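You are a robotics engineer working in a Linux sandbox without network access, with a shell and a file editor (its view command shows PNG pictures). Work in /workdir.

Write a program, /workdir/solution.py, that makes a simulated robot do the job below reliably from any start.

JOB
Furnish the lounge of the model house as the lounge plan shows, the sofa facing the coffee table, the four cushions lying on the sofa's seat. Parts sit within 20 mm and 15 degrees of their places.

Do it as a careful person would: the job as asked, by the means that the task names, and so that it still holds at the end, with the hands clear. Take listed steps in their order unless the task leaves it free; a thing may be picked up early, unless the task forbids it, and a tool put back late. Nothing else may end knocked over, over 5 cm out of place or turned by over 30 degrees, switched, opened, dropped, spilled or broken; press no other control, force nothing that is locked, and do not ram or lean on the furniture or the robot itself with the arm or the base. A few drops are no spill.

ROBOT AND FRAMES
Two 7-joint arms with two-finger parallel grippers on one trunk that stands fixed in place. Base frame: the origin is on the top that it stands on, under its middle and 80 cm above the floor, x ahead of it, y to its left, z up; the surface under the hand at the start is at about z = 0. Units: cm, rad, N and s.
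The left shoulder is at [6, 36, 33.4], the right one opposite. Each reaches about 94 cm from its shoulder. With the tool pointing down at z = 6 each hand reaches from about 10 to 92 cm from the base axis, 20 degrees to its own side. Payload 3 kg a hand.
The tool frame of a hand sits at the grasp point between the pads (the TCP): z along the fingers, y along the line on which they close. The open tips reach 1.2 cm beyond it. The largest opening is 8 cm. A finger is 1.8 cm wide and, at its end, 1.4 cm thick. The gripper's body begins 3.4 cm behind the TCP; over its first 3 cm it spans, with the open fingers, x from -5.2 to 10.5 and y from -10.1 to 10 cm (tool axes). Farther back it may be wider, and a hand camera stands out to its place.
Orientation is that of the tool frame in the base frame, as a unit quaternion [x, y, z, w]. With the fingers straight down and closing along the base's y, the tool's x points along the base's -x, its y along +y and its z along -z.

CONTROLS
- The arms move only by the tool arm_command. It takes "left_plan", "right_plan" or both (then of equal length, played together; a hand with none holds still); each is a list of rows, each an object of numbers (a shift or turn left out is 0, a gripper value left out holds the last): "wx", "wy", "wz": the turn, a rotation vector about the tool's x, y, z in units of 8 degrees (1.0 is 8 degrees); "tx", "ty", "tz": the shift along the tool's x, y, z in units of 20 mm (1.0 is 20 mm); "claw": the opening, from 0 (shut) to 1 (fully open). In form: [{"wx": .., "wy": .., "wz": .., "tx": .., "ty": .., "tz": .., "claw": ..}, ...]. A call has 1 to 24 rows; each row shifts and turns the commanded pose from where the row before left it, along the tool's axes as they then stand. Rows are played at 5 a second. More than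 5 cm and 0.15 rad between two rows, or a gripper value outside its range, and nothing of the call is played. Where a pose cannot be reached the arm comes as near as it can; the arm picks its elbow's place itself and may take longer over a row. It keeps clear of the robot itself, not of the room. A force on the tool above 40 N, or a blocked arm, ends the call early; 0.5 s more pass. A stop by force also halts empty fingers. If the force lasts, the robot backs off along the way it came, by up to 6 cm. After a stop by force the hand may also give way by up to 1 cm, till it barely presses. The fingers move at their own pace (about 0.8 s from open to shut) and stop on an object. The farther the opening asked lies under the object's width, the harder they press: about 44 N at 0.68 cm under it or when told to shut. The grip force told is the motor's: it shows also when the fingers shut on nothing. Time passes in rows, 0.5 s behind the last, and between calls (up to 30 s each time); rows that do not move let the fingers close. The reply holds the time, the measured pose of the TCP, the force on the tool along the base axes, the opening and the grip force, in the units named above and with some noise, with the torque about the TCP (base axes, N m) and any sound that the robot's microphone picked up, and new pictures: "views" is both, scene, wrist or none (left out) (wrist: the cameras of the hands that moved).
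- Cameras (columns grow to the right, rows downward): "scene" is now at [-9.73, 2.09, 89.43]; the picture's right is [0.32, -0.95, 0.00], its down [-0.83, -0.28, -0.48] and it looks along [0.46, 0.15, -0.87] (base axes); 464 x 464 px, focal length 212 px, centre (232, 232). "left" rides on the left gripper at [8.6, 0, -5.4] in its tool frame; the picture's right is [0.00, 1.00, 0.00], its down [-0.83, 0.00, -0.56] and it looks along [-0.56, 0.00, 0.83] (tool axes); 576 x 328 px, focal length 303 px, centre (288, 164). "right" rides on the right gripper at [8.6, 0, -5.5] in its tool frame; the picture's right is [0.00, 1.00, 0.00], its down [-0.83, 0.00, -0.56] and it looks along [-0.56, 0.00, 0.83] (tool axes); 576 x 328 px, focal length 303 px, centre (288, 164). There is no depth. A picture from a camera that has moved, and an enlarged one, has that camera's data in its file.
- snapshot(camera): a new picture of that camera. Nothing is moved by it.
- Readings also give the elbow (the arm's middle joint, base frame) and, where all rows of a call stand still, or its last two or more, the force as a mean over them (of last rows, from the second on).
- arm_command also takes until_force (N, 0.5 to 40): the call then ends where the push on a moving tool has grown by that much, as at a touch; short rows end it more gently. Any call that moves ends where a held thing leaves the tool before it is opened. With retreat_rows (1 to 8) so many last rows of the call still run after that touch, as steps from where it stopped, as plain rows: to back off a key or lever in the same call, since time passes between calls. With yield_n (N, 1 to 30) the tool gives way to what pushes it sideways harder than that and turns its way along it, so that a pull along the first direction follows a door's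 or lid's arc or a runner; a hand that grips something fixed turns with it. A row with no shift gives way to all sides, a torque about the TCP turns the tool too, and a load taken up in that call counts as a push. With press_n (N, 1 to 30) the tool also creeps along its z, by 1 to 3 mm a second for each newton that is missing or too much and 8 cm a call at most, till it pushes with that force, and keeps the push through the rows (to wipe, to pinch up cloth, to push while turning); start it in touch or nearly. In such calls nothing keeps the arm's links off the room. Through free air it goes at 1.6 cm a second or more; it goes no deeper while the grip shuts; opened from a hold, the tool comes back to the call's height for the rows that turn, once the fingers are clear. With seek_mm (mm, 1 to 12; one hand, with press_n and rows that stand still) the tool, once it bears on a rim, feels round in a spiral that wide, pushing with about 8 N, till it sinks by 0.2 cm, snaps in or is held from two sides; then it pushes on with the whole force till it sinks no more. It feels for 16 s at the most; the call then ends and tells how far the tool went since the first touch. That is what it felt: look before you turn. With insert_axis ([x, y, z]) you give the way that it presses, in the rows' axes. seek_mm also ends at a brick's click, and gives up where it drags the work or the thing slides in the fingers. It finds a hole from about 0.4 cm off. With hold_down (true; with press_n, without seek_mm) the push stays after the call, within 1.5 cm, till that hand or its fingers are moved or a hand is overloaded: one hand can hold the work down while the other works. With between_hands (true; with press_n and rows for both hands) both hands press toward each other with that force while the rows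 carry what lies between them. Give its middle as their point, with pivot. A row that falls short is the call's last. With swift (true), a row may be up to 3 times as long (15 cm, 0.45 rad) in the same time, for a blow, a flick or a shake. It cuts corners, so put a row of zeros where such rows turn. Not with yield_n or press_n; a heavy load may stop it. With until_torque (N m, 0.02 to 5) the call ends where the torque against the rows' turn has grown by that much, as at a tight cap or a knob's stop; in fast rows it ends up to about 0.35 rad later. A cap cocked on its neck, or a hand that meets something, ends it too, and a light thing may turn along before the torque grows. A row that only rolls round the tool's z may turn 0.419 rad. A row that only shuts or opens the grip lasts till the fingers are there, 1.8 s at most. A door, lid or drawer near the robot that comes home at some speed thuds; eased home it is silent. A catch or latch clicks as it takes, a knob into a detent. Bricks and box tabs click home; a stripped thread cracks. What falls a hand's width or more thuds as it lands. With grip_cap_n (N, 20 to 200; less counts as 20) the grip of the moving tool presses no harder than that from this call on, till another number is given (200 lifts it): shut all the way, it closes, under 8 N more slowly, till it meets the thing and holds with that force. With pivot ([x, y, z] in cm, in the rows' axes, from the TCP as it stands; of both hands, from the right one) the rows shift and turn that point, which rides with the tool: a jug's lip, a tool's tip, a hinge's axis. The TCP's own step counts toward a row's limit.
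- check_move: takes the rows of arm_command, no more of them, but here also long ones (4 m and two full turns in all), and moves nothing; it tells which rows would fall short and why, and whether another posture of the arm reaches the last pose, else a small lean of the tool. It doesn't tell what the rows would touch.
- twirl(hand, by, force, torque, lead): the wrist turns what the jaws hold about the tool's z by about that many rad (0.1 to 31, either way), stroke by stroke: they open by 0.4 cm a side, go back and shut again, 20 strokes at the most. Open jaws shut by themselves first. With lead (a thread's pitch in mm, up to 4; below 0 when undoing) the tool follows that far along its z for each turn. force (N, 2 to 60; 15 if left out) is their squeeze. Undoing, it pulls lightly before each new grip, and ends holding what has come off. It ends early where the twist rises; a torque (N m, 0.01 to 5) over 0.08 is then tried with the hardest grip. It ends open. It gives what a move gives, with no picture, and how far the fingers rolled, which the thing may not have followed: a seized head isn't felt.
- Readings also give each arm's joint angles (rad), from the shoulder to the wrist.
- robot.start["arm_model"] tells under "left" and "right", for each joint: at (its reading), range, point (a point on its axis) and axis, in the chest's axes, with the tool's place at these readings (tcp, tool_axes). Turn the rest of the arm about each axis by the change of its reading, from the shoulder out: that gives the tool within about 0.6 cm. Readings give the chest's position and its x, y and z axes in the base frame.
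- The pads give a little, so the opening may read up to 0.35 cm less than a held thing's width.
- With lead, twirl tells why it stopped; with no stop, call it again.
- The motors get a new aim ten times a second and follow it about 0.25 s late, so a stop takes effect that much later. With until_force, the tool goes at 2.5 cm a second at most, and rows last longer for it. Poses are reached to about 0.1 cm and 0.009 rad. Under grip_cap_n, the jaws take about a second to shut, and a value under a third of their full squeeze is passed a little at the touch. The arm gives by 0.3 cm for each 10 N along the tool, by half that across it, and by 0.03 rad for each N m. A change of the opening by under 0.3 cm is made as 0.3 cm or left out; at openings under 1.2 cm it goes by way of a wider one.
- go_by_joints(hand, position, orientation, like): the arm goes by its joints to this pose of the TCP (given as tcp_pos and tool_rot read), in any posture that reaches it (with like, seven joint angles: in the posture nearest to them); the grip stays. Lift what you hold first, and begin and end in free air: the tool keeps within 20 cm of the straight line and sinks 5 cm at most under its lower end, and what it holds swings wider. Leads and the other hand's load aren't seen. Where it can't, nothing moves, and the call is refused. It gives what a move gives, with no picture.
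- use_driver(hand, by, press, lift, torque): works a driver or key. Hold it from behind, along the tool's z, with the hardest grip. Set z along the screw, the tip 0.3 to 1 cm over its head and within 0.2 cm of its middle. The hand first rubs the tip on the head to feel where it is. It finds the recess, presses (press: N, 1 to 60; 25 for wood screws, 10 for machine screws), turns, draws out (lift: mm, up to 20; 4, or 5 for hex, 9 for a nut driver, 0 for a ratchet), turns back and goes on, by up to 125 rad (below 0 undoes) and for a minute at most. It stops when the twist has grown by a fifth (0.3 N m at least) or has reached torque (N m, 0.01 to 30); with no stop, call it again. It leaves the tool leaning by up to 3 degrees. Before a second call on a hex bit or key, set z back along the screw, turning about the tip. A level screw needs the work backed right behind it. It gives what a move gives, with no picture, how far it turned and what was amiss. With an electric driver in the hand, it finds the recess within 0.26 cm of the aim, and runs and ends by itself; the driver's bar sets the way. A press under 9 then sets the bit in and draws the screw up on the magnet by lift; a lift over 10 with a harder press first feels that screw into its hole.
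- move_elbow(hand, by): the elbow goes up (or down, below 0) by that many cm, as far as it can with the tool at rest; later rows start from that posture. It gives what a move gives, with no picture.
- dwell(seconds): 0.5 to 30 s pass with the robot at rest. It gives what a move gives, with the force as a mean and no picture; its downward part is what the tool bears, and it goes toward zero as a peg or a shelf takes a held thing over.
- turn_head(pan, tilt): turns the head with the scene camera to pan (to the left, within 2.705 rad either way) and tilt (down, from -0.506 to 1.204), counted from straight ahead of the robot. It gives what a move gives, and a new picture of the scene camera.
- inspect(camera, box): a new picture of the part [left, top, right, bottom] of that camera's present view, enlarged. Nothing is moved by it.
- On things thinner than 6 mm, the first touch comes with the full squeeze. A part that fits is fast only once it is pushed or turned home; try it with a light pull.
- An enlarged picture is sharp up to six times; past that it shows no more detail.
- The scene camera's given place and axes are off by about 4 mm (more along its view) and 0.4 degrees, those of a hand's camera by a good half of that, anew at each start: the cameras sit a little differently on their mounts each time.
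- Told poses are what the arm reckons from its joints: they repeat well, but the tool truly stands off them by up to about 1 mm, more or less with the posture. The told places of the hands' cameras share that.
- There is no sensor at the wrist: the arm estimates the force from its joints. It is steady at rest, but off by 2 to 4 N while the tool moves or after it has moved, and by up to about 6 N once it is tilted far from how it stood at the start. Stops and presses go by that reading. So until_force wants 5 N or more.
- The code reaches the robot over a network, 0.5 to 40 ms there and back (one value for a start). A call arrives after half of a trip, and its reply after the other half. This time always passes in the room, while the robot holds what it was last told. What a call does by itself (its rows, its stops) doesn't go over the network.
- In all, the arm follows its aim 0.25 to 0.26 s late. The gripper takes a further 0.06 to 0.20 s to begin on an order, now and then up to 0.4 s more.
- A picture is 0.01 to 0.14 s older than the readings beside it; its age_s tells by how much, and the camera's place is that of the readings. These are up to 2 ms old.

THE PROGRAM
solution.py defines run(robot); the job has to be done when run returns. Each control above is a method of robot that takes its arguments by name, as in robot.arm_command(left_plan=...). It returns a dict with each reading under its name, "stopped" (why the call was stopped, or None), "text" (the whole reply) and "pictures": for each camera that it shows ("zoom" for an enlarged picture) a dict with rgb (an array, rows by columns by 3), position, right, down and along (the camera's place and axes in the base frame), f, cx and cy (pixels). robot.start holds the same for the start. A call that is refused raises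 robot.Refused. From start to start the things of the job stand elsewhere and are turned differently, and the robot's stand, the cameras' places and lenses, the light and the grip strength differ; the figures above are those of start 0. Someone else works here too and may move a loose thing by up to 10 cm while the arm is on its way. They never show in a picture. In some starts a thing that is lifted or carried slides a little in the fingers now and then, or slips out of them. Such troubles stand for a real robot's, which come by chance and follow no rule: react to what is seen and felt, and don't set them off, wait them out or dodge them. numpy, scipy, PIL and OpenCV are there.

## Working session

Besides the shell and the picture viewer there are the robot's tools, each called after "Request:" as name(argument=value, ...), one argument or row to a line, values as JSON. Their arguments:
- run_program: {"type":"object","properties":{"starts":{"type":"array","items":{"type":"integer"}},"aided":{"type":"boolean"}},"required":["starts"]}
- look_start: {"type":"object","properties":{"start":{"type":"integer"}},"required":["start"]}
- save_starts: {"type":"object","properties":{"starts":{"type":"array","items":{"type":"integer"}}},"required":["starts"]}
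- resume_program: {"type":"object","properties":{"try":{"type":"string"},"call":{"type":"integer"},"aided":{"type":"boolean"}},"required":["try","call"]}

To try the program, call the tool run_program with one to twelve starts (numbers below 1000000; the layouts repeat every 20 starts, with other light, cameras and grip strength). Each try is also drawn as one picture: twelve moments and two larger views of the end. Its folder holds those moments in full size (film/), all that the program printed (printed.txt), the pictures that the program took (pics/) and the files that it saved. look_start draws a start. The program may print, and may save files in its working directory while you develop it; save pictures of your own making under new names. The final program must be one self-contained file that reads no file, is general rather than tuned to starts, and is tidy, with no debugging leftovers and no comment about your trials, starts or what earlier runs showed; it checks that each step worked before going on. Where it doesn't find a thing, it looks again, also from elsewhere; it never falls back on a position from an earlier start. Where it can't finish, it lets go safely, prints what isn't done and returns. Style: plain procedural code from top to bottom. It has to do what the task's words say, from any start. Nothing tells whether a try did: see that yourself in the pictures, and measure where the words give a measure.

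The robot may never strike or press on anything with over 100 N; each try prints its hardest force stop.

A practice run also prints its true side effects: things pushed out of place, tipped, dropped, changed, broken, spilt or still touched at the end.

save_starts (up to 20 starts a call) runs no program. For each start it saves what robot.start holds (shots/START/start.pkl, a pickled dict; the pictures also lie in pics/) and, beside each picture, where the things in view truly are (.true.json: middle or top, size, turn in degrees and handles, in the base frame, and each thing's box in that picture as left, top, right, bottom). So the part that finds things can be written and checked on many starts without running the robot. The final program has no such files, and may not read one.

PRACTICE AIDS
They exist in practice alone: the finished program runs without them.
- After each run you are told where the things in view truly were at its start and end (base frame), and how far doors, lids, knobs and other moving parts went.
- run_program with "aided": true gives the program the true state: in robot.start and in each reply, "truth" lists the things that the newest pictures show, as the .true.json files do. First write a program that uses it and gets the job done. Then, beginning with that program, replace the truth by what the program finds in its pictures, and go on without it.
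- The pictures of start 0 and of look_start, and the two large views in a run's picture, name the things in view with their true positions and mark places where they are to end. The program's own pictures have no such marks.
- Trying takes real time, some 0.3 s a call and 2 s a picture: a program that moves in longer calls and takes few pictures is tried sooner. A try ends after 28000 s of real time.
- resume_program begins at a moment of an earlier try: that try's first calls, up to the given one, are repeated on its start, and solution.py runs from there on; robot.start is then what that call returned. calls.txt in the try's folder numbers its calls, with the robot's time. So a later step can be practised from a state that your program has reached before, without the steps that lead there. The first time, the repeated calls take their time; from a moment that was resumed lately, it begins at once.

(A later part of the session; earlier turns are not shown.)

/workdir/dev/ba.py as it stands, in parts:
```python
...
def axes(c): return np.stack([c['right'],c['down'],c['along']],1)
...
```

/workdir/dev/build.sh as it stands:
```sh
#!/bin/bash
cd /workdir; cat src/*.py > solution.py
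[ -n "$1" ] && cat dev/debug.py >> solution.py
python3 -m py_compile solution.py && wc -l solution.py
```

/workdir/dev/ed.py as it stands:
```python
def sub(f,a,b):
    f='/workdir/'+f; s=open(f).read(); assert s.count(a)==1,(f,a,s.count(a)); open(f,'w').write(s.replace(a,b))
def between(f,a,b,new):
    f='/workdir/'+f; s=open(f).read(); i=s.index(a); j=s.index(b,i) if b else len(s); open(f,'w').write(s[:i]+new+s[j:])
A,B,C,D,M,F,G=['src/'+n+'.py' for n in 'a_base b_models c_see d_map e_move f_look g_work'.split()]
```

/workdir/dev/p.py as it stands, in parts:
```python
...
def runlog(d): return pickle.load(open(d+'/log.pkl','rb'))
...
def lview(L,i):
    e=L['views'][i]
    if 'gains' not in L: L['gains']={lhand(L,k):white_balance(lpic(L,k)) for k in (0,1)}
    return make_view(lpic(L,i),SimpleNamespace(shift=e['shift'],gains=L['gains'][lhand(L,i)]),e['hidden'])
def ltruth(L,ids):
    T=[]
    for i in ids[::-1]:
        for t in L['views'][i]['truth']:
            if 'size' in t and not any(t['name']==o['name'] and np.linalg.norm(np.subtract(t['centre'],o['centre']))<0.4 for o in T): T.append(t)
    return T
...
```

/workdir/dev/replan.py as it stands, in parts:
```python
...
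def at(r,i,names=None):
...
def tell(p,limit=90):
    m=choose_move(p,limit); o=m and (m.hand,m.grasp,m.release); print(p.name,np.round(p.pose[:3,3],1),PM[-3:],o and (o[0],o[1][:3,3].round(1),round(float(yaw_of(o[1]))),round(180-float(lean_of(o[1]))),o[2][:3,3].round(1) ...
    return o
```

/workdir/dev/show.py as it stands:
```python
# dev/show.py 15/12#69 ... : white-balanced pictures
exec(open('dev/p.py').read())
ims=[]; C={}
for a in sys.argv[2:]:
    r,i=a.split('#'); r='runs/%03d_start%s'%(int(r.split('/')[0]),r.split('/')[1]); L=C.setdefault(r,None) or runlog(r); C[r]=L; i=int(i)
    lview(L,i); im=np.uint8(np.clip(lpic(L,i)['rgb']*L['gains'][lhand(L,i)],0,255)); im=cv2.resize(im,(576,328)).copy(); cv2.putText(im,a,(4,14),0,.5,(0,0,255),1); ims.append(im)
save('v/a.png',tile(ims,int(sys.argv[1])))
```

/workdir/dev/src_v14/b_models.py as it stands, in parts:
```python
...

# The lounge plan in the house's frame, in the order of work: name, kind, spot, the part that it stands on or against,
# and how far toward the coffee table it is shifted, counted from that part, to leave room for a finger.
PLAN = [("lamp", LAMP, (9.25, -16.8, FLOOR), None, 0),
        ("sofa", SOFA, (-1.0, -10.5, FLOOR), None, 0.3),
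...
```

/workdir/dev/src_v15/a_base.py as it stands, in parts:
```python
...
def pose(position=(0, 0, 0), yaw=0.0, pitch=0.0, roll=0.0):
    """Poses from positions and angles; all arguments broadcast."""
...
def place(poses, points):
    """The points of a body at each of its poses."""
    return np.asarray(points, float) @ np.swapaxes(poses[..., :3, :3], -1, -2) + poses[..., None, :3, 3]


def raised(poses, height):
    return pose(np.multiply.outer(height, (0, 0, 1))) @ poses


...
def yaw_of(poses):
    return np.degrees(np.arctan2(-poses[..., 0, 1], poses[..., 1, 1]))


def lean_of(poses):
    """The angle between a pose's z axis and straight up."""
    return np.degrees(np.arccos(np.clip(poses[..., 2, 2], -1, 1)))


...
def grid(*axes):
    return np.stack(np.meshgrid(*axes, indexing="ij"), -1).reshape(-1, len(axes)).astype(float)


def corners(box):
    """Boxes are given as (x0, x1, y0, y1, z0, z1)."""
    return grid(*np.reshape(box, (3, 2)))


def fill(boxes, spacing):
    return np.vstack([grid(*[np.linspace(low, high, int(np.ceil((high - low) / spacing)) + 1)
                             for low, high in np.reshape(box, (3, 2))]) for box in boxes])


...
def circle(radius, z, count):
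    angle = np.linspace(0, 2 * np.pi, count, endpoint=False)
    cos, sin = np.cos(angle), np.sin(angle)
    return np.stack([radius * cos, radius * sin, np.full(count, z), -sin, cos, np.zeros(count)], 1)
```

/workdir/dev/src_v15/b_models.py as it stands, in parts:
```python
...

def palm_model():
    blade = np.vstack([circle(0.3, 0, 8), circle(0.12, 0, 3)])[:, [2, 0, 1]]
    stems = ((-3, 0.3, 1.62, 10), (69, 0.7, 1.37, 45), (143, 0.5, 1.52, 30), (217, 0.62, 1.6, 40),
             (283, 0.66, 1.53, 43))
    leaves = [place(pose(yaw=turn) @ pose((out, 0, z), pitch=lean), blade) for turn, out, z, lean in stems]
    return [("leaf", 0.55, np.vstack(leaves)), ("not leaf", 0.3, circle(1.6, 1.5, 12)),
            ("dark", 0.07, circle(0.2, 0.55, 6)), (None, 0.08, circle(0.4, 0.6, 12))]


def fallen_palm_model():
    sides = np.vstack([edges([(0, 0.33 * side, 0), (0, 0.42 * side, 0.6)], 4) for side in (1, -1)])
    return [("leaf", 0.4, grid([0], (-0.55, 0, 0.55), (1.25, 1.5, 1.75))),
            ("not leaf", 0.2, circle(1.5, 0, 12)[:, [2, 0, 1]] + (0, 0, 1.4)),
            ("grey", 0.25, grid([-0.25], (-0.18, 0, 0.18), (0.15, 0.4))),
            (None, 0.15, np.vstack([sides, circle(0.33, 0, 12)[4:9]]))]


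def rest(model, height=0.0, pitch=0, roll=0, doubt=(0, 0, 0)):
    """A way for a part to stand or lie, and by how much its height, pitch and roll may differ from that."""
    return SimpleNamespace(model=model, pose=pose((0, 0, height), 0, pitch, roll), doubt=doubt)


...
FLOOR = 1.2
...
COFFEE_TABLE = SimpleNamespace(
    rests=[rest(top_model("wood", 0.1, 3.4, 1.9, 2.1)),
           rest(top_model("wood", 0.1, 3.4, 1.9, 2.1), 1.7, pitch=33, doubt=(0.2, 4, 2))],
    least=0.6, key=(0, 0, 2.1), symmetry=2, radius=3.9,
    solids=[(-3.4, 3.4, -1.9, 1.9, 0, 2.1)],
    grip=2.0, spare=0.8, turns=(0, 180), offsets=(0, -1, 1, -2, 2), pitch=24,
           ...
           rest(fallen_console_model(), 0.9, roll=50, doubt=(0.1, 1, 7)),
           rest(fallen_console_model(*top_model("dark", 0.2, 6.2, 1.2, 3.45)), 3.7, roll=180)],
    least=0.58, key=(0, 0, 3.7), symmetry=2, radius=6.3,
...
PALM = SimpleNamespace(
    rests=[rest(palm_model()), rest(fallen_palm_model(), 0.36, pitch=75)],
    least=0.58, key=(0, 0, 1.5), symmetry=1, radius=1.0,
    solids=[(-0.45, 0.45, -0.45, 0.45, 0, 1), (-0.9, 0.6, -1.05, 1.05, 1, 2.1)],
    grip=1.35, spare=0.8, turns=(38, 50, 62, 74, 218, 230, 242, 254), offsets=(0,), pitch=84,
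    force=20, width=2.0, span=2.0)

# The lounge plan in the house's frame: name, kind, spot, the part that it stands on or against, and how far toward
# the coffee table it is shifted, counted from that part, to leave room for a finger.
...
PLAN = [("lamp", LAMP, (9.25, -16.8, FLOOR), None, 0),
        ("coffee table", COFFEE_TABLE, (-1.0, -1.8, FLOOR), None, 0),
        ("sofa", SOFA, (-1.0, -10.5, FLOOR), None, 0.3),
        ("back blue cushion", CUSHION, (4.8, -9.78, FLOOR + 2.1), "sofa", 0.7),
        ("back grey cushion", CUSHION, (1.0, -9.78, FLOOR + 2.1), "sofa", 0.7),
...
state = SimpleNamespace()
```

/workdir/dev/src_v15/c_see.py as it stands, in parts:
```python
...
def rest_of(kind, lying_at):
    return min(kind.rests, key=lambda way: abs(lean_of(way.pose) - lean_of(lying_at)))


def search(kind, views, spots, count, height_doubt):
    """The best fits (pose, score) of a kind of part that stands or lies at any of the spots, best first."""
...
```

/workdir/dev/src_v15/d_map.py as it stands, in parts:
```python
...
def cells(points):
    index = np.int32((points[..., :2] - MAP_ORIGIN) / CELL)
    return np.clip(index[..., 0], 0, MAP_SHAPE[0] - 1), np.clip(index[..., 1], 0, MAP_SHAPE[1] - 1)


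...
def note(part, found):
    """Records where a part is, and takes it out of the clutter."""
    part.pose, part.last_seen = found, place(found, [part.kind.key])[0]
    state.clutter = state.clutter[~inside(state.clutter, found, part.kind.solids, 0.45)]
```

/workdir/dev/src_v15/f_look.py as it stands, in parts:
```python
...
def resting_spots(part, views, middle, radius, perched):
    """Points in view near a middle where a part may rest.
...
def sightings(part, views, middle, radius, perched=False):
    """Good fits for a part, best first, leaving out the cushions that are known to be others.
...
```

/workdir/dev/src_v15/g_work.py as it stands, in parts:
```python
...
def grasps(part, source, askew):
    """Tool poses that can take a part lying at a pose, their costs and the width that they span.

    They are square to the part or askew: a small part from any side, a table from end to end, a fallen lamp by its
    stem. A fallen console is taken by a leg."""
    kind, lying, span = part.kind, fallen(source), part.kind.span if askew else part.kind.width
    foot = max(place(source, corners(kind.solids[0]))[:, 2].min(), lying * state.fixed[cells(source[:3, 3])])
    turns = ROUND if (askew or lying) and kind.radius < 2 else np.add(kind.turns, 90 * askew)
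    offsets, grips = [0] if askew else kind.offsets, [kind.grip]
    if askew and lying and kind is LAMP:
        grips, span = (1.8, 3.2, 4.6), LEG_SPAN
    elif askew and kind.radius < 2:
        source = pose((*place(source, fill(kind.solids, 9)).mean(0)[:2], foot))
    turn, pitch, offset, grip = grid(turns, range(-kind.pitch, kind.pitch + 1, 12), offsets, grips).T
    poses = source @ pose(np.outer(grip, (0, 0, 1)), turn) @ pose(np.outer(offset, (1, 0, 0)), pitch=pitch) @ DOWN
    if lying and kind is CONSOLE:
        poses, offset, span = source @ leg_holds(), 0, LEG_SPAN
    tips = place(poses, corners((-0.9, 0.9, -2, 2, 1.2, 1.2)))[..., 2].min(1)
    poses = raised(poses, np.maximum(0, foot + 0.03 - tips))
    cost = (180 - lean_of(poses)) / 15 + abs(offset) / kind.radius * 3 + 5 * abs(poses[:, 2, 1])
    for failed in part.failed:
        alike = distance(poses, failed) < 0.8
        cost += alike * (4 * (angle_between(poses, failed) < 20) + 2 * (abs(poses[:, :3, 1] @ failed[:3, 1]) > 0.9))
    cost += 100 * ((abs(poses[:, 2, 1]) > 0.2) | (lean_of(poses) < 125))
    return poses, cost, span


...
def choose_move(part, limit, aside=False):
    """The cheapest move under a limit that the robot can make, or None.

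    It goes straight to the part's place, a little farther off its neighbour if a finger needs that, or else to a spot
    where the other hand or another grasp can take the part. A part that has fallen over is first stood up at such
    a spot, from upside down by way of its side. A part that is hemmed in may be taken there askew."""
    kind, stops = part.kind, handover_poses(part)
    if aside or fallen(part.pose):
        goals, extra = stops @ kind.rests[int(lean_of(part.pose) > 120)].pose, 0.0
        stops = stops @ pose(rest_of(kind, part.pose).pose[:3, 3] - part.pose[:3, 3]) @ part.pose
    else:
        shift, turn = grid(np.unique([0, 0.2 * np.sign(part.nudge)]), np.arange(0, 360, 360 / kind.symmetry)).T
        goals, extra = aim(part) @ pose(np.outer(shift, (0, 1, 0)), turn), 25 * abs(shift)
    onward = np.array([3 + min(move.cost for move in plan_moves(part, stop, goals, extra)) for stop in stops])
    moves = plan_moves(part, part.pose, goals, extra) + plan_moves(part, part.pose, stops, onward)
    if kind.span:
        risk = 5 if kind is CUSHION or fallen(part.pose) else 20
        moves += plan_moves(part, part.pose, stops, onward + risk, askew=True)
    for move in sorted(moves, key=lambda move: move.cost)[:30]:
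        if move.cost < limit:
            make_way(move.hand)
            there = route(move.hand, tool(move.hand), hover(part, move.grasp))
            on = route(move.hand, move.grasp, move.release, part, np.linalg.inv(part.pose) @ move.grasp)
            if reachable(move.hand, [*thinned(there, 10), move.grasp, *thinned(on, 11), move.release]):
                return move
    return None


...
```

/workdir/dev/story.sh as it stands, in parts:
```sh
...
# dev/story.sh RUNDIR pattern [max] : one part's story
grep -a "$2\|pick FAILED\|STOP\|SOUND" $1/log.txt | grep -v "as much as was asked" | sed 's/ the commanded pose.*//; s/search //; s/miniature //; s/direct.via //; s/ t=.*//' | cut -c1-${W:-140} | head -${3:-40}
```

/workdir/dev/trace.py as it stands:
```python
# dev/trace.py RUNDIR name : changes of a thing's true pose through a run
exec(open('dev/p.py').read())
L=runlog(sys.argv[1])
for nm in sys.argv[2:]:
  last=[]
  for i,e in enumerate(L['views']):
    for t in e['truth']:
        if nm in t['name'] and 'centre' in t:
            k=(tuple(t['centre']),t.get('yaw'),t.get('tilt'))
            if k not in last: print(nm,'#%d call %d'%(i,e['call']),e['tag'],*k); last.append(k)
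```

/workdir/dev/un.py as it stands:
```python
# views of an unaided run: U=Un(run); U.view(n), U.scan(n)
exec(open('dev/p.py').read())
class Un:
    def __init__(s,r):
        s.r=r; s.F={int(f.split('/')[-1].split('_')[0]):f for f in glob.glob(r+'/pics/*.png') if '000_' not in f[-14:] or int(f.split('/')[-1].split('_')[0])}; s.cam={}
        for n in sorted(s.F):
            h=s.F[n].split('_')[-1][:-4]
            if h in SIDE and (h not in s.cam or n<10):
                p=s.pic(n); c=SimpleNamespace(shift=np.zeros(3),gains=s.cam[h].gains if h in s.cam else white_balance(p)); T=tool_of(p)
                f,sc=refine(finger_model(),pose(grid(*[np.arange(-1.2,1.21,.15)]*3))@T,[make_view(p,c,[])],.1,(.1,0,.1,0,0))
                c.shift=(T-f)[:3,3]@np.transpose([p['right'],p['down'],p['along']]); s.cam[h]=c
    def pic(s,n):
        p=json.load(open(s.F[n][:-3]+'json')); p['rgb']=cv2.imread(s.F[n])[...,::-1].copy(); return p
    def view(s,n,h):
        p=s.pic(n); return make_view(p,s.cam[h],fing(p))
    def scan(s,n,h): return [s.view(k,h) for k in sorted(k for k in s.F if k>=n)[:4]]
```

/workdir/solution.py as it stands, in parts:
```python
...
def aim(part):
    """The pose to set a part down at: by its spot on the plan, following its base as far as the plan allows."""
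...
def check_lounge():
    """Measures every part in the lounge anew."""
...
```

```bash
cd /workdir && python3 - <<'E'
exec(open('dev/ed.py').read())
c='''        ("coffee table", COFFEE_TABLE, (-1.0, -1.8, FLOOR), None, 0),
'''
sub(B,c,''); sub(B,'''        ("back blue cushion"''',c+'''        ("back blue cushion"''')
between(B,"# The lounge plan in the house's frame",'PLAN = ','''# The lounge plan in the house's frame, in the order of work: name, kind, spot, the part that it stands on or against,
# and how far toward the coffee table it is shifted, counted from that part, to leave room for a finger.
''')
between(B,'def palm_model','def fallen_palm_model','''def palm_leaves():
    blade = np.vstack([circle(0.3, 0, 8), circle(0.12, 0, 3)])[:, [2, 0, 1]]
    stems = ((-3, 0.3, 1.62, 10), (69, 0.7, 1.37, 45), (143, 0.5, 1.52, 30), (217, 0.62, 1.6, 40),
             (283, 0.66, 1.53, 43))
    return np.vstack([place(pose(yaw=turn) @ pose((out, 0, z), pitch=lean), blade) for turn, out, z, lean in stems])


def palm_model():
    return [("leaf", 0.55, palm_leaves()), ("not leaf", 0.3, circle(1.6, 1.5, 12)),
            ("dark", 0.07, circle(0.2, 0.55, 6)), (None, 0.08, circle(0.4, 0.6, 12))]


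def upturned_palm_model():
    leaves = palm_leaves()
    return [("leaf", 0.4, leaves[np.hypot(*leaves.T[:2]) > 0.55]), ("not leaf", 0.2, circle(1.6, 1.5, 12)),
            ("grey", 0.2, circle(0.22, 0, 6)), ("not dark", 0.05, circle(0.15, 0, 6)), (None, 0.15, circle(0.36, 0, 12))]


''')
between(B,'def rest(','\n\nDOWN','''def rest(model, height=0.0, pitch=0, roll=0, doubt=(0, 0, 0), then=pose()):
    """A way for a part to stand or lie, and by how much its height, pitch and roll may differ from that.

    Then is how it is set down next: upright, or on its side if one turn of the hand can't stand it up."""
    return SimpleNamespace(model=model, pose=pose((0, 0, height), 0, pitch, roll), doubt=doubt, then=then)
''')
sub(B,'''6.2, 1.2, 3.45)), 3.7, roll=180)],''','''6.2, 1.2, 3.45)), 3.7, roll=180,
                then=pose((0, 0, 1.2), roll=90))],''')
sub(B,'''rest(fallen_palm_model(), 0.36, pitch=75)],''','''rest(fallen_palm_model(), 0.36, pitch=75),
           rest(upturned_palm_model(), 2.05, pitch=186, then=pose((0, 0, 1.65), pitch=115) @ pose(yaw=120))],''')
sub(G,'stops @ kind.rests[int(lean_of(part.pose) > 120)].pose, 0.0','stops @ rest_of(kind, part.pose).then, 0.0')
sub(G,'''    foot = max(place(source, corners(kind.solids[0]))[:, 2].min(), lying * state.fixed[cells(source[:3, 3])])
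''','''    outline = place(source, fill(kind.solids, 9))
''')
sub(G,'''pose((*place(source, fill(kind.solids, 9)).mean(0)[:2], foot))
    turn, pitch, offset, grip = grid(turns, range(-kind.pitch, kind.pitch + 1, 12), offsets, grips).T
''','''pose((*outline.mean(0)[:2], outline[:, 2].min()))
    pitches = np.arange(-kind.pitch, kind.pitch + 1, 12) + 180 * (lean_of(source) > 120)
    turn, pitch, offset, grip = grid(turns, pitches, offsets, grips).T
''')
sub(G,'''    poses = raised(poses, np.maximum(0, foot + 0.03 - tips))
''','''    ground = np.maximum(outline[:, 2].min(), lying * np.minimum(state.fixed[cells(poses[:, :3, 3])], FLOOR))
    poses = raised(poses, np.maximum(0, ground + 0.03 - tips))
''')
E
awk 'length>120{print FILENAME": "FNR": "length}' src/*.py
cat > /tmp/c.py <<'E'
import json
exec(open('dev/un.py').read()); exec(open('dev/replan.py').read().split('\n',2)[2])
U=Un('runs/049_start203')
L=at('runs/044_start183',24); P=state.parts
for p in P.values(): note(p,state.house@pose(p.spot+(0,p.nudge,0)))
state.clutter=np.zeros((0,3)); p=P['palm']; p.pose=None
for n,h,xy,rad in ((439,'left',(22,-2),8),(473,'left',(54,27),4.5),(483,'left',(50,28),16),(493,'left',(54,27),4.5),(508,'left',(54,27),4.5),(542,'left',(39.9,-2.2),4.5),(552,'left',(39.9,-2.2),16),(567,'left',(39.9,-2.2),16),(587,'left',(46,7),28),(684,'left',(39.9,-2.2),4.5),(714,'left',(39.9,-2.2),4.5)):
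    V=U.scan(n,h)
    if n==439: xy=V[0].eye[:2]+V[0].axes[2,:2]*33
    spots=resting_spots(p,V,np.array(xy),rad,False)
    print(n,[(round(float(s),2),round(float(lean_of(f))),place(f,[(0,0,1.05)])[0].round(1).tolist(),round(float(yaw_of(f)))) for f,s in search(PALM,V,spots,1,0)[:3]])
    if n in(493,542):
        note(p,sightings(p,V,np.array(xy),rad)[0][0]); o=tell(p); 
        if o: T=o[2]@np.linalg.inv(o[1])@p.pose; print('   ->',T[:3,3].round(1),lean_of(T).round(),'hold',(np.linalg.inv(p.pose)@o[1])[:3,3].round(2))
        p.pose=None
E
python3 /tmp/c.py
```

```text
src/b_models.py: 95: 121
439 [(0.83, 0, [19.2, 7.5, 1.0], 113), (0.43, 174, [19.2, 7.5, 1.0], 75), (0.41, 75, [19.1, 7.9, 0.6], -89)]
473 [(0.8, 174, [52.5, 28.9, 2.2], -32), (0.69, 75, [52.3, 28.8, 1.8], -164), (0.53, 0, [52.3, 28.9, 2.3], 1)]
483 [(0.68, 174, [52.4, 28.9, 2.2], -33), (0.59, 75, [52.5, 28.5, 1.8], -137), (0.59, 75, [52.5, 28.5, 1.8], -137)]
493 [(0.81, 174, [52.4, 28.9, 2.2], -33), (0.68, 75, [52.3, 28.8, 1.8], -157), (0.5, 0, [51.9, 28.4, 2.3], -94)]
palm [52.5 28.8  3.3] [253.3, 48.9, 26.3] ('left', array([52.5, 28.8,  2.6]), -45, 12, array([41.8,  6.8,  1.4]), -90, 12)
   -> [41.8  6.7  2. ] 174.0 hold [-0.04  0.    0.66]
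508 [(0.8, 174, [52.5, 28.8, 2.2], -33), (0.73, 75, [52.5, 28.9, 1.8], 163), (0.57, 0, [52.2, 28.9, 2.3], -4)]
542 [(0.83, 174, [40.0, -2.0, 1.0], 39), (0.52, 0, [40.1, -2.0, 1.0], 77), (0.45, 75, [39.6, -2.0, 0.6], 172)]
palm [40.1 -2.   2. ] [5.9, 10.2, 14.4] ('right', array([40. , -2.1,  1.6]), -21, 22, array([39.4,  3.7,  1.5]), 0, 41)
   -> [39.8  3.7  1.6] 115.0 hold [ 0.1  -0.    0.41]
552 [(0.63, 174, [40.0, -2.1, 1.0], 38), (0.46, 75, [39.8, -2.0, 0.6], -178), (0.46, 75, [39.8, -2.0, 0.6], -177)]
567 [(0.66, 174, [40.1, -2.3, 1.0], 36), (0.46, 75, [40.1, -2.6, 0.6], -95), (0.45, 75, [40.5, -2.5, 0.6], -68)]
587 [(0.67, 174, [39.8, -2.4, 1.0], 36), (0.53, 75, [39.6, -2.3, 0.6], 113), (0.43, 0, [39.8, -2.1, 1.0], -79)]
684 [(0.82, 174, [40.1, -2.1, 1.0], 38), (0.54, 0, [40.0, -1.9, 1.0], 85), (0.53, 75, [39.7, -2.1, 0.6], 155)]
714 [(0.8, 174, [40.0, -2.1, 1.0], 39), (0.55, 75, [39.7, -2.0, 0.6], 171), (0.54, 0, [39.9, -2.1, 1.0], -135)]
```

```bash
cd /workdir && python3 - <<'E'
exec(open('dev/ed.py').read())
sub(B,'''            ("grey", 0.2, circle(0.22, 0, 6)), ("not dark", 0.05, circle(0.15, 0, 6)), (None, 0.15, circle(0.36, 0, 12))]''','''            ("grey", 0.2, circle(0.22, 0, 6)), ("not dark", 0.05, circle(0.15, 0, 6)),
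            (None, 0.15, circle(0.36, 0, 12))]''')
E
cat > /tmp/e.py <<'E'
exec(open('dev/p.py').read())
import os
for r in sorted(glob.glob('runs/0[34]*/log.pkl')+glob.glob('runs/02[5-9]*/log.pkl')+glob.glob('runs/016*/log.pkl')):
    r=os.path.dirname(r)
    try: L=runlog(r)
    except Exception: continue
    done=set()
    for e in L.get('events',[]):
        if e[0]!='scan' or len(e[1])<4 or e[3]<1.3: continue
        T=[t for t in ltruth(L,e[1]) if t['name']=='miniature potted palm']
        if not T: continue
        t=T[0]; c=np.array(t['centre']); near=np.linalg.norm(c[:2]-e[2][:2])<5
        key=(t['tilt']>25,round(c[2]),near)
        if key in done or not(near or c[2]>5) or (t['tilt']<25 and int(r[5:8])<42): continue
        done.add(key); V=[lview(L,i) for i in e[1]]
        z=0 if c[2]<1.5 else 1.2 if c[2]<3 else 3.3 if c[2]<5 else 4.9
        F=search(PALM,V,grid(*[np.arange(-2,2,.3)]*2,[z])+(c[0],c[1],0),1,0)
        best={}
        for f,s in F: best.setdefault(round(float(lean_of(f))),round(float(s),2))
        ok=min(best,key=lambda l:abs(l-t['tilt']))==max(best,key=lambda l:best[l]-.05*(l>25)) if best else None
        print(r[5:],'tilt',t['tilt'],'z',z,'zoom',e[3],best,'' if ok else 'WRONG',flush=True)
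E
timeout 550 python3 /tmp/e.py
```

```text
016_start2 tilt 71 z 0 zoom 2 {75: 0.84, 0: 0.54, 174: 0.36} 
016_start3 tilt 74 z 0 zoom 2 {75: 0.89, 0: 0.52, 174: 0.37} 
016_start5 tilt 77 z 0 zoom 2 {75: 0.86, 0: 0.51, 174: 0.34} 
025_start101 tilt 79 z 4.9 zoom 2.0 {75: 0.86, 0: 0.67, 174: 0.49} 
025_start101 tilt 79 z 1.2 zoom 2.0 {75: 0.88, 0: 0.58, 174: 0.42} 
032_start130 tilt 77 z 0 zoom 2.0 {75: 0.85, 0: 0.57, 174: 0.46} 
037_start123 tilt 77 z 0 zoom 2.0 {75: 0.88, 0: 0.59, 174: 0.36} 
038_start3 tilt 74 z 0 zoom 2.0 {75: 0.88, 0: 0.53, 174: 0.4} 
042_start140 tilt 0 z 0 zoom 2.0 {0: 0.86, 174: 0.41, 75: 0.39} 
042_start140 tilt 79 z 1.2 zoom 2.0 {75: 0.89, 0: 0.58, 174: 0.46} 
042_start140 tilt 79 z 0 zoom 2.0 {75: 0.85, 0: 0.49, 174: 0.35} 
042_start140 tilt 0 z 4.9 zoom 1.4 {0: 0.83, 75: 0.41, 174: 0.4} 
042_start140 tilt 0 z 4.9 zoom 2.0 {0: 0.84, 174: 0.4, 75: 0.39} 
042_start150 tilt 77 z 0 zoom 2.0 {75: 0.82, 0: 0.56, 174: 0.44} 
042_start150 tilt 0 z 0 zoom 2.0 {0: 0.83, 174: 0.4, 75: 0.37} 
042_start150 tilt 0 z 4.9 zoom 1.4 {0: 0.82, 174: 0.41, 75: 0.41} 
042_start150 tilt 0 z 4.9 zoom 2.0 {0: 0.84, 174: 0.41, 75: 0.39} 
042_start157 tilt 0 z 0 zoom 2.0 {0: 0.83, 174: 0.41, 75: 0.38} 
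042_start157 tilt 0 z 4.9 zoom 1.4 {0: 0.8, 75: 0.44, 174: 0.39} 
042_start159 tilt 0 z 0 zoom 2.0 {0: 0.87, 174: 0.46, 75: 0.38} 
042_start159 tilt 0 z 4.9 zoom 1.4 {0: 0.86, 75: 0.39, 174: 0.38} 
042_start161 tilt 0 z 0 zoom 2.0 {0: 0.79, 174: 0.46, 75: 0.37} 
042_start161 tilt 69 z 1.2 zoom 2.0 {75: 0.83, 0: 0.5, 174: 0.44} 
042_start161 tilt 69 z 0 zoom 2.0 {75: 0.81, 0: 0.51, 174: 0.39} 
042_start161 tilt 0 z 4.9 zoom 1.4 {0: 0.8, 75: 0.43, 174: 0.38} 
042_start171 tilt 0 z 0 zoom 2.0 {0: 0.82, 174: 0.42, 75: 0.37} 
042_start171 tilt 0 z 4.9 zoom 1.4 {0: 0.82, 75: 0.38, 174: 0.35} 
043_start172 tilt 0 z 0 zoom 2.0 {0: 0.85, 174: 0.45, 75: 0.39} 
043_start172 tilt 0 z 4.9 zoom 1.4 {0: 0.83, 75: 0.41, 174: 0.38} 
043_start173 tilt 0 z 0 zoom 2.0 {0: 0.84, 174: 0.43, 75: 0.39} 
043_start173 tilt 0 z 4.9 zoom 1.4 {0: 0.82, 75: 0.38, 174: 0.38} 
043_start174 tilt 0 z 0 zoom 2.0 {0: 0.8, 174: 0.42, 75: 0.36} 
043_start174 tilt 0 z 4.9 zoom 1.4 {0: 0.82, 174: 0.43, 75: 0.37} 
043_start175 tilt 0 z 0 zoom 1.4285714285714286 {0: 0.67, 174: 0.39, 75: 0.36} 
043_start175 tilt 0 z 4.9 zoom 1.4 {0: 0.79, 75: 0.41, 174: 0.4} 
043_start176 tilt 0 z 0 zoom 2.0 {0: 0.82, 174: 0.42, 75: 0.38} 
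043_start176 tilt 0 z 4.9 zoom 1.4 {0: 0.8, 75: 0.41, 174: 0.39} 
043_start178 tilt 0 z 0 zoom 2.0 {0: 0.82, 174: 0.43, 75: 0.37} 
043_start178 tilt 0 z 4.9 zoom 1.4 {0: 0.83, 174: 0.42, 75: 0.37} 
044_start182 tilt 0 z 0 zoom 2.0 {0: 0.82, 174: 0.43, 75: 0.37} 
044_start182 tilt 77 z 1.2 zoom 2.0 {75: 0.86, 0: 0.59, 174: 0.43} 
044_start182 tilt 77 z 0 zoom 2.0 {75: 0.83, 0: 0.55, 174: 0.45} 
044_start182 tilt 0 z 4.9 zoom 1.4 {0: 0.8, 75: 0.43, 174: 0.4} 
044_start183 tilt 0 z 0 zoom 2.0 {0: 0.78, 174: 0.42, 75: 0.4} 
044_start183 tilt 0 z 4.9 zoom 1.4 {0: 0.8, 174: 0.38, 75: 0.37} 
044_start184 tilt 0 z 0 zoom 2.0 {0: 0.83, 174: 0.41, 75: 0.36} 
044_start184 tilt 79 z 1.2 zoom 2.0 {75: 0.85, 0: 0.57, 174: 0.35} 
044_start184 tilt 79 z 0 zoom 2.0 {75: 0.86, 0: 0.54, 174: 0.39} 
044_start184 tilt 0 z 4.9 zoom 1.4 {0: 0.83, 174: 0.43, 75: 0.37} 
044_start185 tilt 0 z 0 zoom 2.0 {0: 0.82, 174: 0.42, 75: 0.38} 
044_start185 tilt 0 z 4.9 zoom 1.4 {0: 0.83, 75: 0.42, 174: 0.39} 
044_start186 tilt 0 z 0 zoom 2.0 {0: 0.83, 174: 0.41, 75: 0.41} 
044_start186 tilt 0 z 4.9 zoom 1.4 {0: 0.83, 174: 0.4, 75: 0.37} 
044_start187 tilt 0 z 0 zoom 2.0 {0: 0.77, 174: 0.4, 75: 0.38} 
044_start187 tilt 0 z 4.9 zoom 1.4 {0: 0.8, 174: 0.4, 75: 0.39} 
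046_start188 tilt 0 z 0 zoom 2.0 {0: 0.86, 75: 0.42, 174: 0.41} 
046_start188 tilt 0 z 4.9 zoom 1.4 {0: 0.85, 75: 0.38, 174: 0.37} 
046_start192 tilt 0 z 0 zoom 2.0 {0: 0.85, 174: 0.46, 75: 0.39} 
046_start192 tilt 0 z 4.9 zoom 1.4 {0: 0.81, 75: 0.39, 174: 0.38} 
046_start192 tilt 0 z 4.9 zoom 2.0 {0: 0.83, 174: 0.4, 75: 0.39} 
046_start195 tilt 0 z 0 zoom 1.4285714285714286 {0: 0.77, 174: 0.41, 75: 0.39} 
046_start195 tilt 0 z 4.9 zoom 1.4 {0: 0.83, 75: 0.42, 174: 0.39} 
046_start195 tilt 0 z 4.9 zoom 2.0 {0: 0.82, 75: 0.4, 174: 0.38} 
046_start199 tilt 0 z 0 zoom 2.0 {0: 0.87, 174: 0.46, 75: 0.38} 
046_start199 tilt 0 z 4.9 zoom 1.4 {0: 0.85, 174: 0.39, 75: 0.38} 
046_start199 tilt 0 z 4.9 zoom 1.4285714285714286 {0: 0.85, 75: 0.39, 174: 0.38} 
046_start199 tilt 74 z 1.2 zoom 2.0 {75: 0.89, 0: 0.6, 174: 0.36} 
046_start199 tilt 74 z 0 zoom 2.0 {75: 0.9, 0: 0.53, 174: 0.36} 
047_start190 tilt 77 z 0 zoom 2.0 {75: 0.87, 0: 0.59, 174: 0.48} 
047_start190 tilt 0 z 0 zoom 2.0 {0: 0.85, 174: 0.41, 75: 0.36} 
047_start190 tilt 0 z 4.9 zoom 1.4 {0: 0.85, 174: 0.4, 75: 0.4} 
047_start193 tilt 0 z 0 zoom 2.0 {0: 0.85, 174: 0.42, 75: 0.39} 
047_start193 tilt 0 z 4.9 zoom 1.4 {0: 0.83, 75: 0.42, 174: 0.37} 
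047_start195 tilt 0 z 0 zoom 1.4285714285714286 {0: 0.77, 174: 0.42, 75: 0.39} 
047_start195 tilt 0 z 4.9 zoom 1.4 {0: 0.82, 75: 0.41, 174: 0.4} 
047_start195 tilt 0 z 4.9 zoom 2.0 {0: 0.85, 174: 0.4, 75: 0.38} 
047_start199 tilt 0 z 0 zoom 2.0 {0: 0.86, 174: 0.46, 75: 0.37} 
047_start199 tilt 0 z 4.9 zoom 1.4 {0: 0.85, 75: 0.38, 174: 0.37} 
048_start195 tilt 0 z 0 zoom 1.4285714285714286 {0: 0.75, 174: 0.42, 75: 0.39} 
048_start195 tilt 0 z 4.9 zoom 1.4 {0: 0.83, 75: 0.41, 174: 0.4} 
```

```bash
cd /workdir; cat > dev/seed3.py <<'E'

# ======== practice only: everything but the palm is placed
def survey(yaw,_s=survey):
    if all(p.pose is None for p in state.parts.values()):
        for p in state.parts.values():
            if p.kind is not PALM: note(p,aim(p))
        check_lounge()
    _s(yaw)
E
dev/build.sh debug && cat dev/seed3.py >> solution.py && python3 -m py_compile solution.py
```

```text
1330 solution.py
```

Request:
resume_program(
  try="049_start203",
  call=461,
  aided=true,
)

```text
start 203: the program ran to its end; ended at 1126 s after 269 calls; force stops 0; side effects: none; picture: runs/050_start203/film.png
truly, at the start (base frame, cm): miniature grey sofa middle [30.0, 58.0, 3.2], turned 0.0 degrees; miniature console table middle [35.3, 14.4, 1.9], turned -84.0 degrees; miniature floor lamp middle [30.5, -5.2, 4.2], turned 108.0 degrees; miniature coffee table middle [39.9, 5.1, 1.1], turned -80.0 degrees; miniature box tree middle [59.7, 46.3, 12.8], turned -90.0 degrees; miniature armchair middle [47.5, 13.5, 1.8], turned 5.0 degrees; miniature armchair middle [48.0, 5.5, 1.8], turned -10.0 degrees; keep box lid middle [65.6, -5.0, 5.9], turned to -0.0 degrees (shut 0.0, open 105.0); miniature rug middle [62.4, 11.2, 0.1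], its own corners [[55.4, 16.6, 0.1], [55.3, 6.8, 0.1], [69.2, 6.0, 0.1], [69.3, 15.8, 0.1]], 100% lying open; model house middle [45.0, 56.0, 20.6], turned -90.0 degrees; floor veneer strip middle [52.0, -2.5, 0.1], turned 0.0 degrees; wooden keep box middle [66.0, -5.0, 2.8], turned -90.0 degrees; floor veneer strip middle [52.0, -5.7, 0.1], turned 2.0 degrees; miniature log middle [58.9, 47.8, 4.7], turned -90.0 degrees; miniature log middle [58.7, 47.0, 4.4], turned -90.0 degrees; miniature log middle [59.0, 48.5, 4.4], turned -90.0 degrees
truly, at the end (base frame, cm): miniature grey sofa middle [44.0, 46.0, 3.2], turned -90.0 degrees; miniature cushion middle [38.2, 47.4, 3.7], turned -90.0 degrees; miniature cushion middle [42.0, 47.3, 3.7], turned 90.0 degrees; miniature cushion middle [45.9, 47.4, 3.7], turned 0.0 degrees; miniature cushion middle [49.8, 47.4, 3.7], turned -180.0 degrees; miniature console table middle [44.0, 39.7, 3.1], turned -90.0 degrees; miniature potted palm middle [47.3, 40.2, 6.0], turned -100.0 degrees; miniature floor lamp middle [54.2, 39.3, 5.4], turned -92.0 degrees; miniature coffee table middle [44.1, 54.1, 2.3], turned -90.0 degrees
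truly, parts that move: keep box lid turns from 0 (shut) to 105 (open) degrees: -0 at the start, -0 to -0 on the way, -0 at the end; curing box door turns from 0 (shut) to 115 (open) degrees: 0 at the start, 0 to 0 on the way, 0 at the end; miniature lamp switch slides from 0 (shut) to 4 (open) mm: 0 at the start, 0 to 0 on the way, 0 at the end
The palm slipped out of the fingers.
The lounge is furnished as the plan shows.
```

```bash
cd /workdir; grep -a "plan \|MOVED\|STOP\|pick \|SOUND\|palm" runs/050_start203/log.txt | sed 's/the commanded pose.*//' | cut -c1-170 | head -70; python3 dev/trace.py runs/050_start203 palm
```

```text
[ 32]    search potted palm 0.72 err -0.08,0.34,0.01 yaw 7 lean 174/175; 0.62
[ 42]    search potted palm 0.68 err 0.05,0.28,0.01 yaw -4 lean 174/175; 0.63
[ 82]    search potted palm 0.83 err -0.01,0.18,0.01 yaw -1 lean 174/175; 0.69
[ 83]  plan palm direct/via [253.0, 26.9, 24.3] left ASKEW pick [52.5, 28.7, 2.6] yaw -45 lean 12 drop [41.2, -1.8, 1.4] yaw -135 lean 12
[ 86]   glance palm #32 0.82 err -0.06,0.15,0.01 yaw -1 lean 174/175 
[ 93]   pick ok w 1.88
[ 95]    STOP arm_command stopped in row 17 (left hand): the held thing left the tool; 
[100] MOVED palm False t=722 clock 867
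[110]    search potted palm 0.86 err 0.13,0.17,0.03 yaw 175 lean 75/79; 0.57
[111]  plan palm direct/via [22.0, 9.9, 14.3] left pick [44.5, 21.6, 2.5] yaw 177 lean 3 drop [37.1, 11.3, 1.3] yaw -138 lean 3
[115]   glance palm #37 0.81 err 0.11,0.06,0.03 yaw 175 lean 75/79 
[120]   pick ok w 1.91
[125]    STOP arm_command stopped in row 11 (left hand): the force on the tool changed by as much as was asked; 
[131]   glance palm #38 0.79 err 0.15,-0.03,0.03 yaw 174 lean 75/79 
[131] MOVED palm False t=791 clock 927
[142]    search potted palm 0.83 err 0.03,0.22,0.03 yaw 165 lean 75/79; 0.50
[146]  plan palm direct/via [6.9, 11.9, 14.2] left pick [37.1, 11.4, 1.5] yaw 33 lean 27 drop [40.6, -2.4, 1.6] yaw -135 lean 48
[150]   glance palm #43 0.62 err 0.13,0.16,0.03 yaw 165 lean 75/79 
[155]   pick ok w 1.91
[162]    STOP arm_command stopped in row 12 (left hand): the force on the tool changed by as much as was asked; 
[168]   glance palm #44 0.63 err 0.28,0.14,-0.05 yaw 142 lean 0/0 
[168] MOVED palm False t=876 clock 1006
[182]    search potted palm 0.81 err 0.05,0.16,-0.05 yaw -1 lean 0/0; 0.44
[183]  plan palm direct/via [0.2, 3.2, 23.2] left pick [41.4, -1.6, 1.4] yaw -60 lean 0 drop [47.5, 39.8, 6.3] yaw 38 lean 0
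[186]   glance palm #49 0.76 err -0.00,0.17,-0.05 yaw -1 lean 0/0 
[191]   pick ok w 1.72
[197]    STOP arm_command stopped in row 11 (left hand): the force on the tool changed by as much as was asked; 
[203]   glance palm #50 0.78 err 0.05,0.09,-0.05 yaw 11 lean 0/0 
[203] MOVED palm True t=935 clock 1065
[223]    search potted palm 0.85 err 0.05,0.09,-0.05 yaw -1 lean 0/0; 0.53
[233]    search potted palm 0.86 err 0.05,0.15,-0.05 yaw 2 lean 0/0; 0.38
[253]    search potted palm 0.85 err 0.04,0.11,-0.05 yaw -2 lean 0/0; 0.54
[263]    search potted palm 0.84 err 0.08,0.16,-0.05 yaw 2 lean 0/0; 0.55
palm #0 call 4 calib  (52.4, 28.6, 2.2) -122.0 175
palm #33 call 104 scan  (44.7, 21.4, 1.8) -88.0 79
palm #38 call 131 glance palm (37.3, 11.3, 0.6) -42.0 79
palm #44 call 168 glance palm (41.3, -1.8, 1.1) 173.0 0
palm #50 call 203 glance palm (47.3, 40.2, 6.0) -100.0 0
```

```bash
cd /workdir && sed -n 508,533p runs/049_start203/calls.txt | tr '\n' ';'; ls runs/049_start203/pics | grep -a "^5[0-4]._.*png" | tr '\n' ' '
```

```text
508 820.5 s snapshot;509 821.4 s arm_command;510 821.5 s snapshot;511 822.6 s arm_command;512 822.6 s snapshot;513 823.7 s arm_command;514 823.7 s snapshot;515 824.5 s check_move;516 830.6 s arm_command;517 831.5 s arm_command;518 834.0 s go_by_joints;519 834.1 s check_move;520 839.2 s arm_command;521 839.2 s check_move;522 839.2 s snapshot;523 840.1 s arm_command;524 840.1 s snapshot;525 841.4 s arm_command;526 841.4 s snapshot;527 842.6 s arm_command;528 842.6 s snapshot;529 843.4 s check_move;530 847.5 s arm_command;531 847.5 s check_move;532 847.5 s snapshot;533 848.5 s arm_command;504_zoom.png 508_zoom.png 510_zoom.png 512_zoom.png 514_zoom.png 518_zoom.png 538_zoom.png 542_zoom.png 544_zoom.png 546_zoom.png 548_zoom.png 
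```

Request:
resume_program(
  try="049_start203",
  call=514,
  aided=true,
)

```text
start 203: the program ran to its end; ended at 1289 s after 290 calls; force stops 0; side effects: none; picture: runs/051_start203/film.png
truly, at the start (base frame, cm): miniature grey sofa middle [30.0, 58.0, 3.2], turned 0.0 degrees; miniature console table middle [35.3, 14.4, 1.9], turned -84.0 degrees; miniature floor lamp middle [30.5, -5.2, 4.2], turned 108.0 degrees; miniature coffee table middle [39.9, 5.1, 1.1], turned -80.0 degrees; miniature box tree middle [59.7, 46.3, 12.8], turned -90.0 degrees; miniature armchair middle [47.5, 13.5, 1.8], turned 5.0 degrees; miniature armchair middle [48.0, 5.5, 1.8], turned -10.0 degrees; keep box lid middle [65.6, -5.0, 5.9], turned to -0.0 degrees (shut 0.0, open 105.0); miniature rug middle [62.4, 11.2, 0.1], its own corners [[55.4, 16.6, 0.1], [55.3, 6.8, 0.1], [69.2, 6.0, 0.1], [69.3, 15.8, 0.1]], 100% lying open; model house middle [45.0, 56.0, 20.6], turned -90.0 degrees; floor veneer strip middle [52.0, -2.5, 0.1], turned 0.0 degrees; wooden keep box middle [66.0, -5.0, 2.8], turned -90.0 degrees; floor veneer strip middle [52.0, -5.7, 0.1], turned 2.0 degrees; miniature log middle [58.9, 47.8, 4.7], turned -90.0 degrees; miniature log middle [58.7, 47.0, 4.4], turned -90.0 degrees; miniature log middle [59.0, 48.5, 4.4], turned -90.0 degrees
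truly, at the end (base frame, cm): miniature grey sofa middle [44.0, 46.0, 3.2], turned -90.0 degrees; miniature cushion middle [38.2, 47.4, 3.7], turned -90.0 degrees; miniature cushion middle [42.0, 47.3, 3.7], turned 90.0 degrees; miniature cushion middle [45.9, 47.4, 3.7], turned 0.0 degrees; miniature cushion middle [49.8, 47.4, 3.7], turned -180.0 degrees; miniature console table middle [44.0, 39.7, 3.1], turned -90.0 degrees; miniature potted palm middle [47.5, 39.9, 6.0], turned -93.0 degrees; miniature floor lamp middle [54.2, 39.3, 5.4], turned -92.0 degrees; miniature coffee table middle [44.1, 54.1, 2.3], turned -90.0 degrees
truly, parts that move: keep box lid turns from 0 (shut) to 105 (open) degrees: -0 at the start, -0 to -0 on the way, -0 at the end; curing box door turns from 0 (shut) to 115 (open) degrees: 0 at the start, 0 to 0 on the way, 0 at the end; miniature lamp switch slides from 0 (shut) to 4 (open) mm: 0 at the start, 0 to 0 on the way, 0 at the end
The palm isn't seen where it was.
The lounge is furnished as the plan shows.
```

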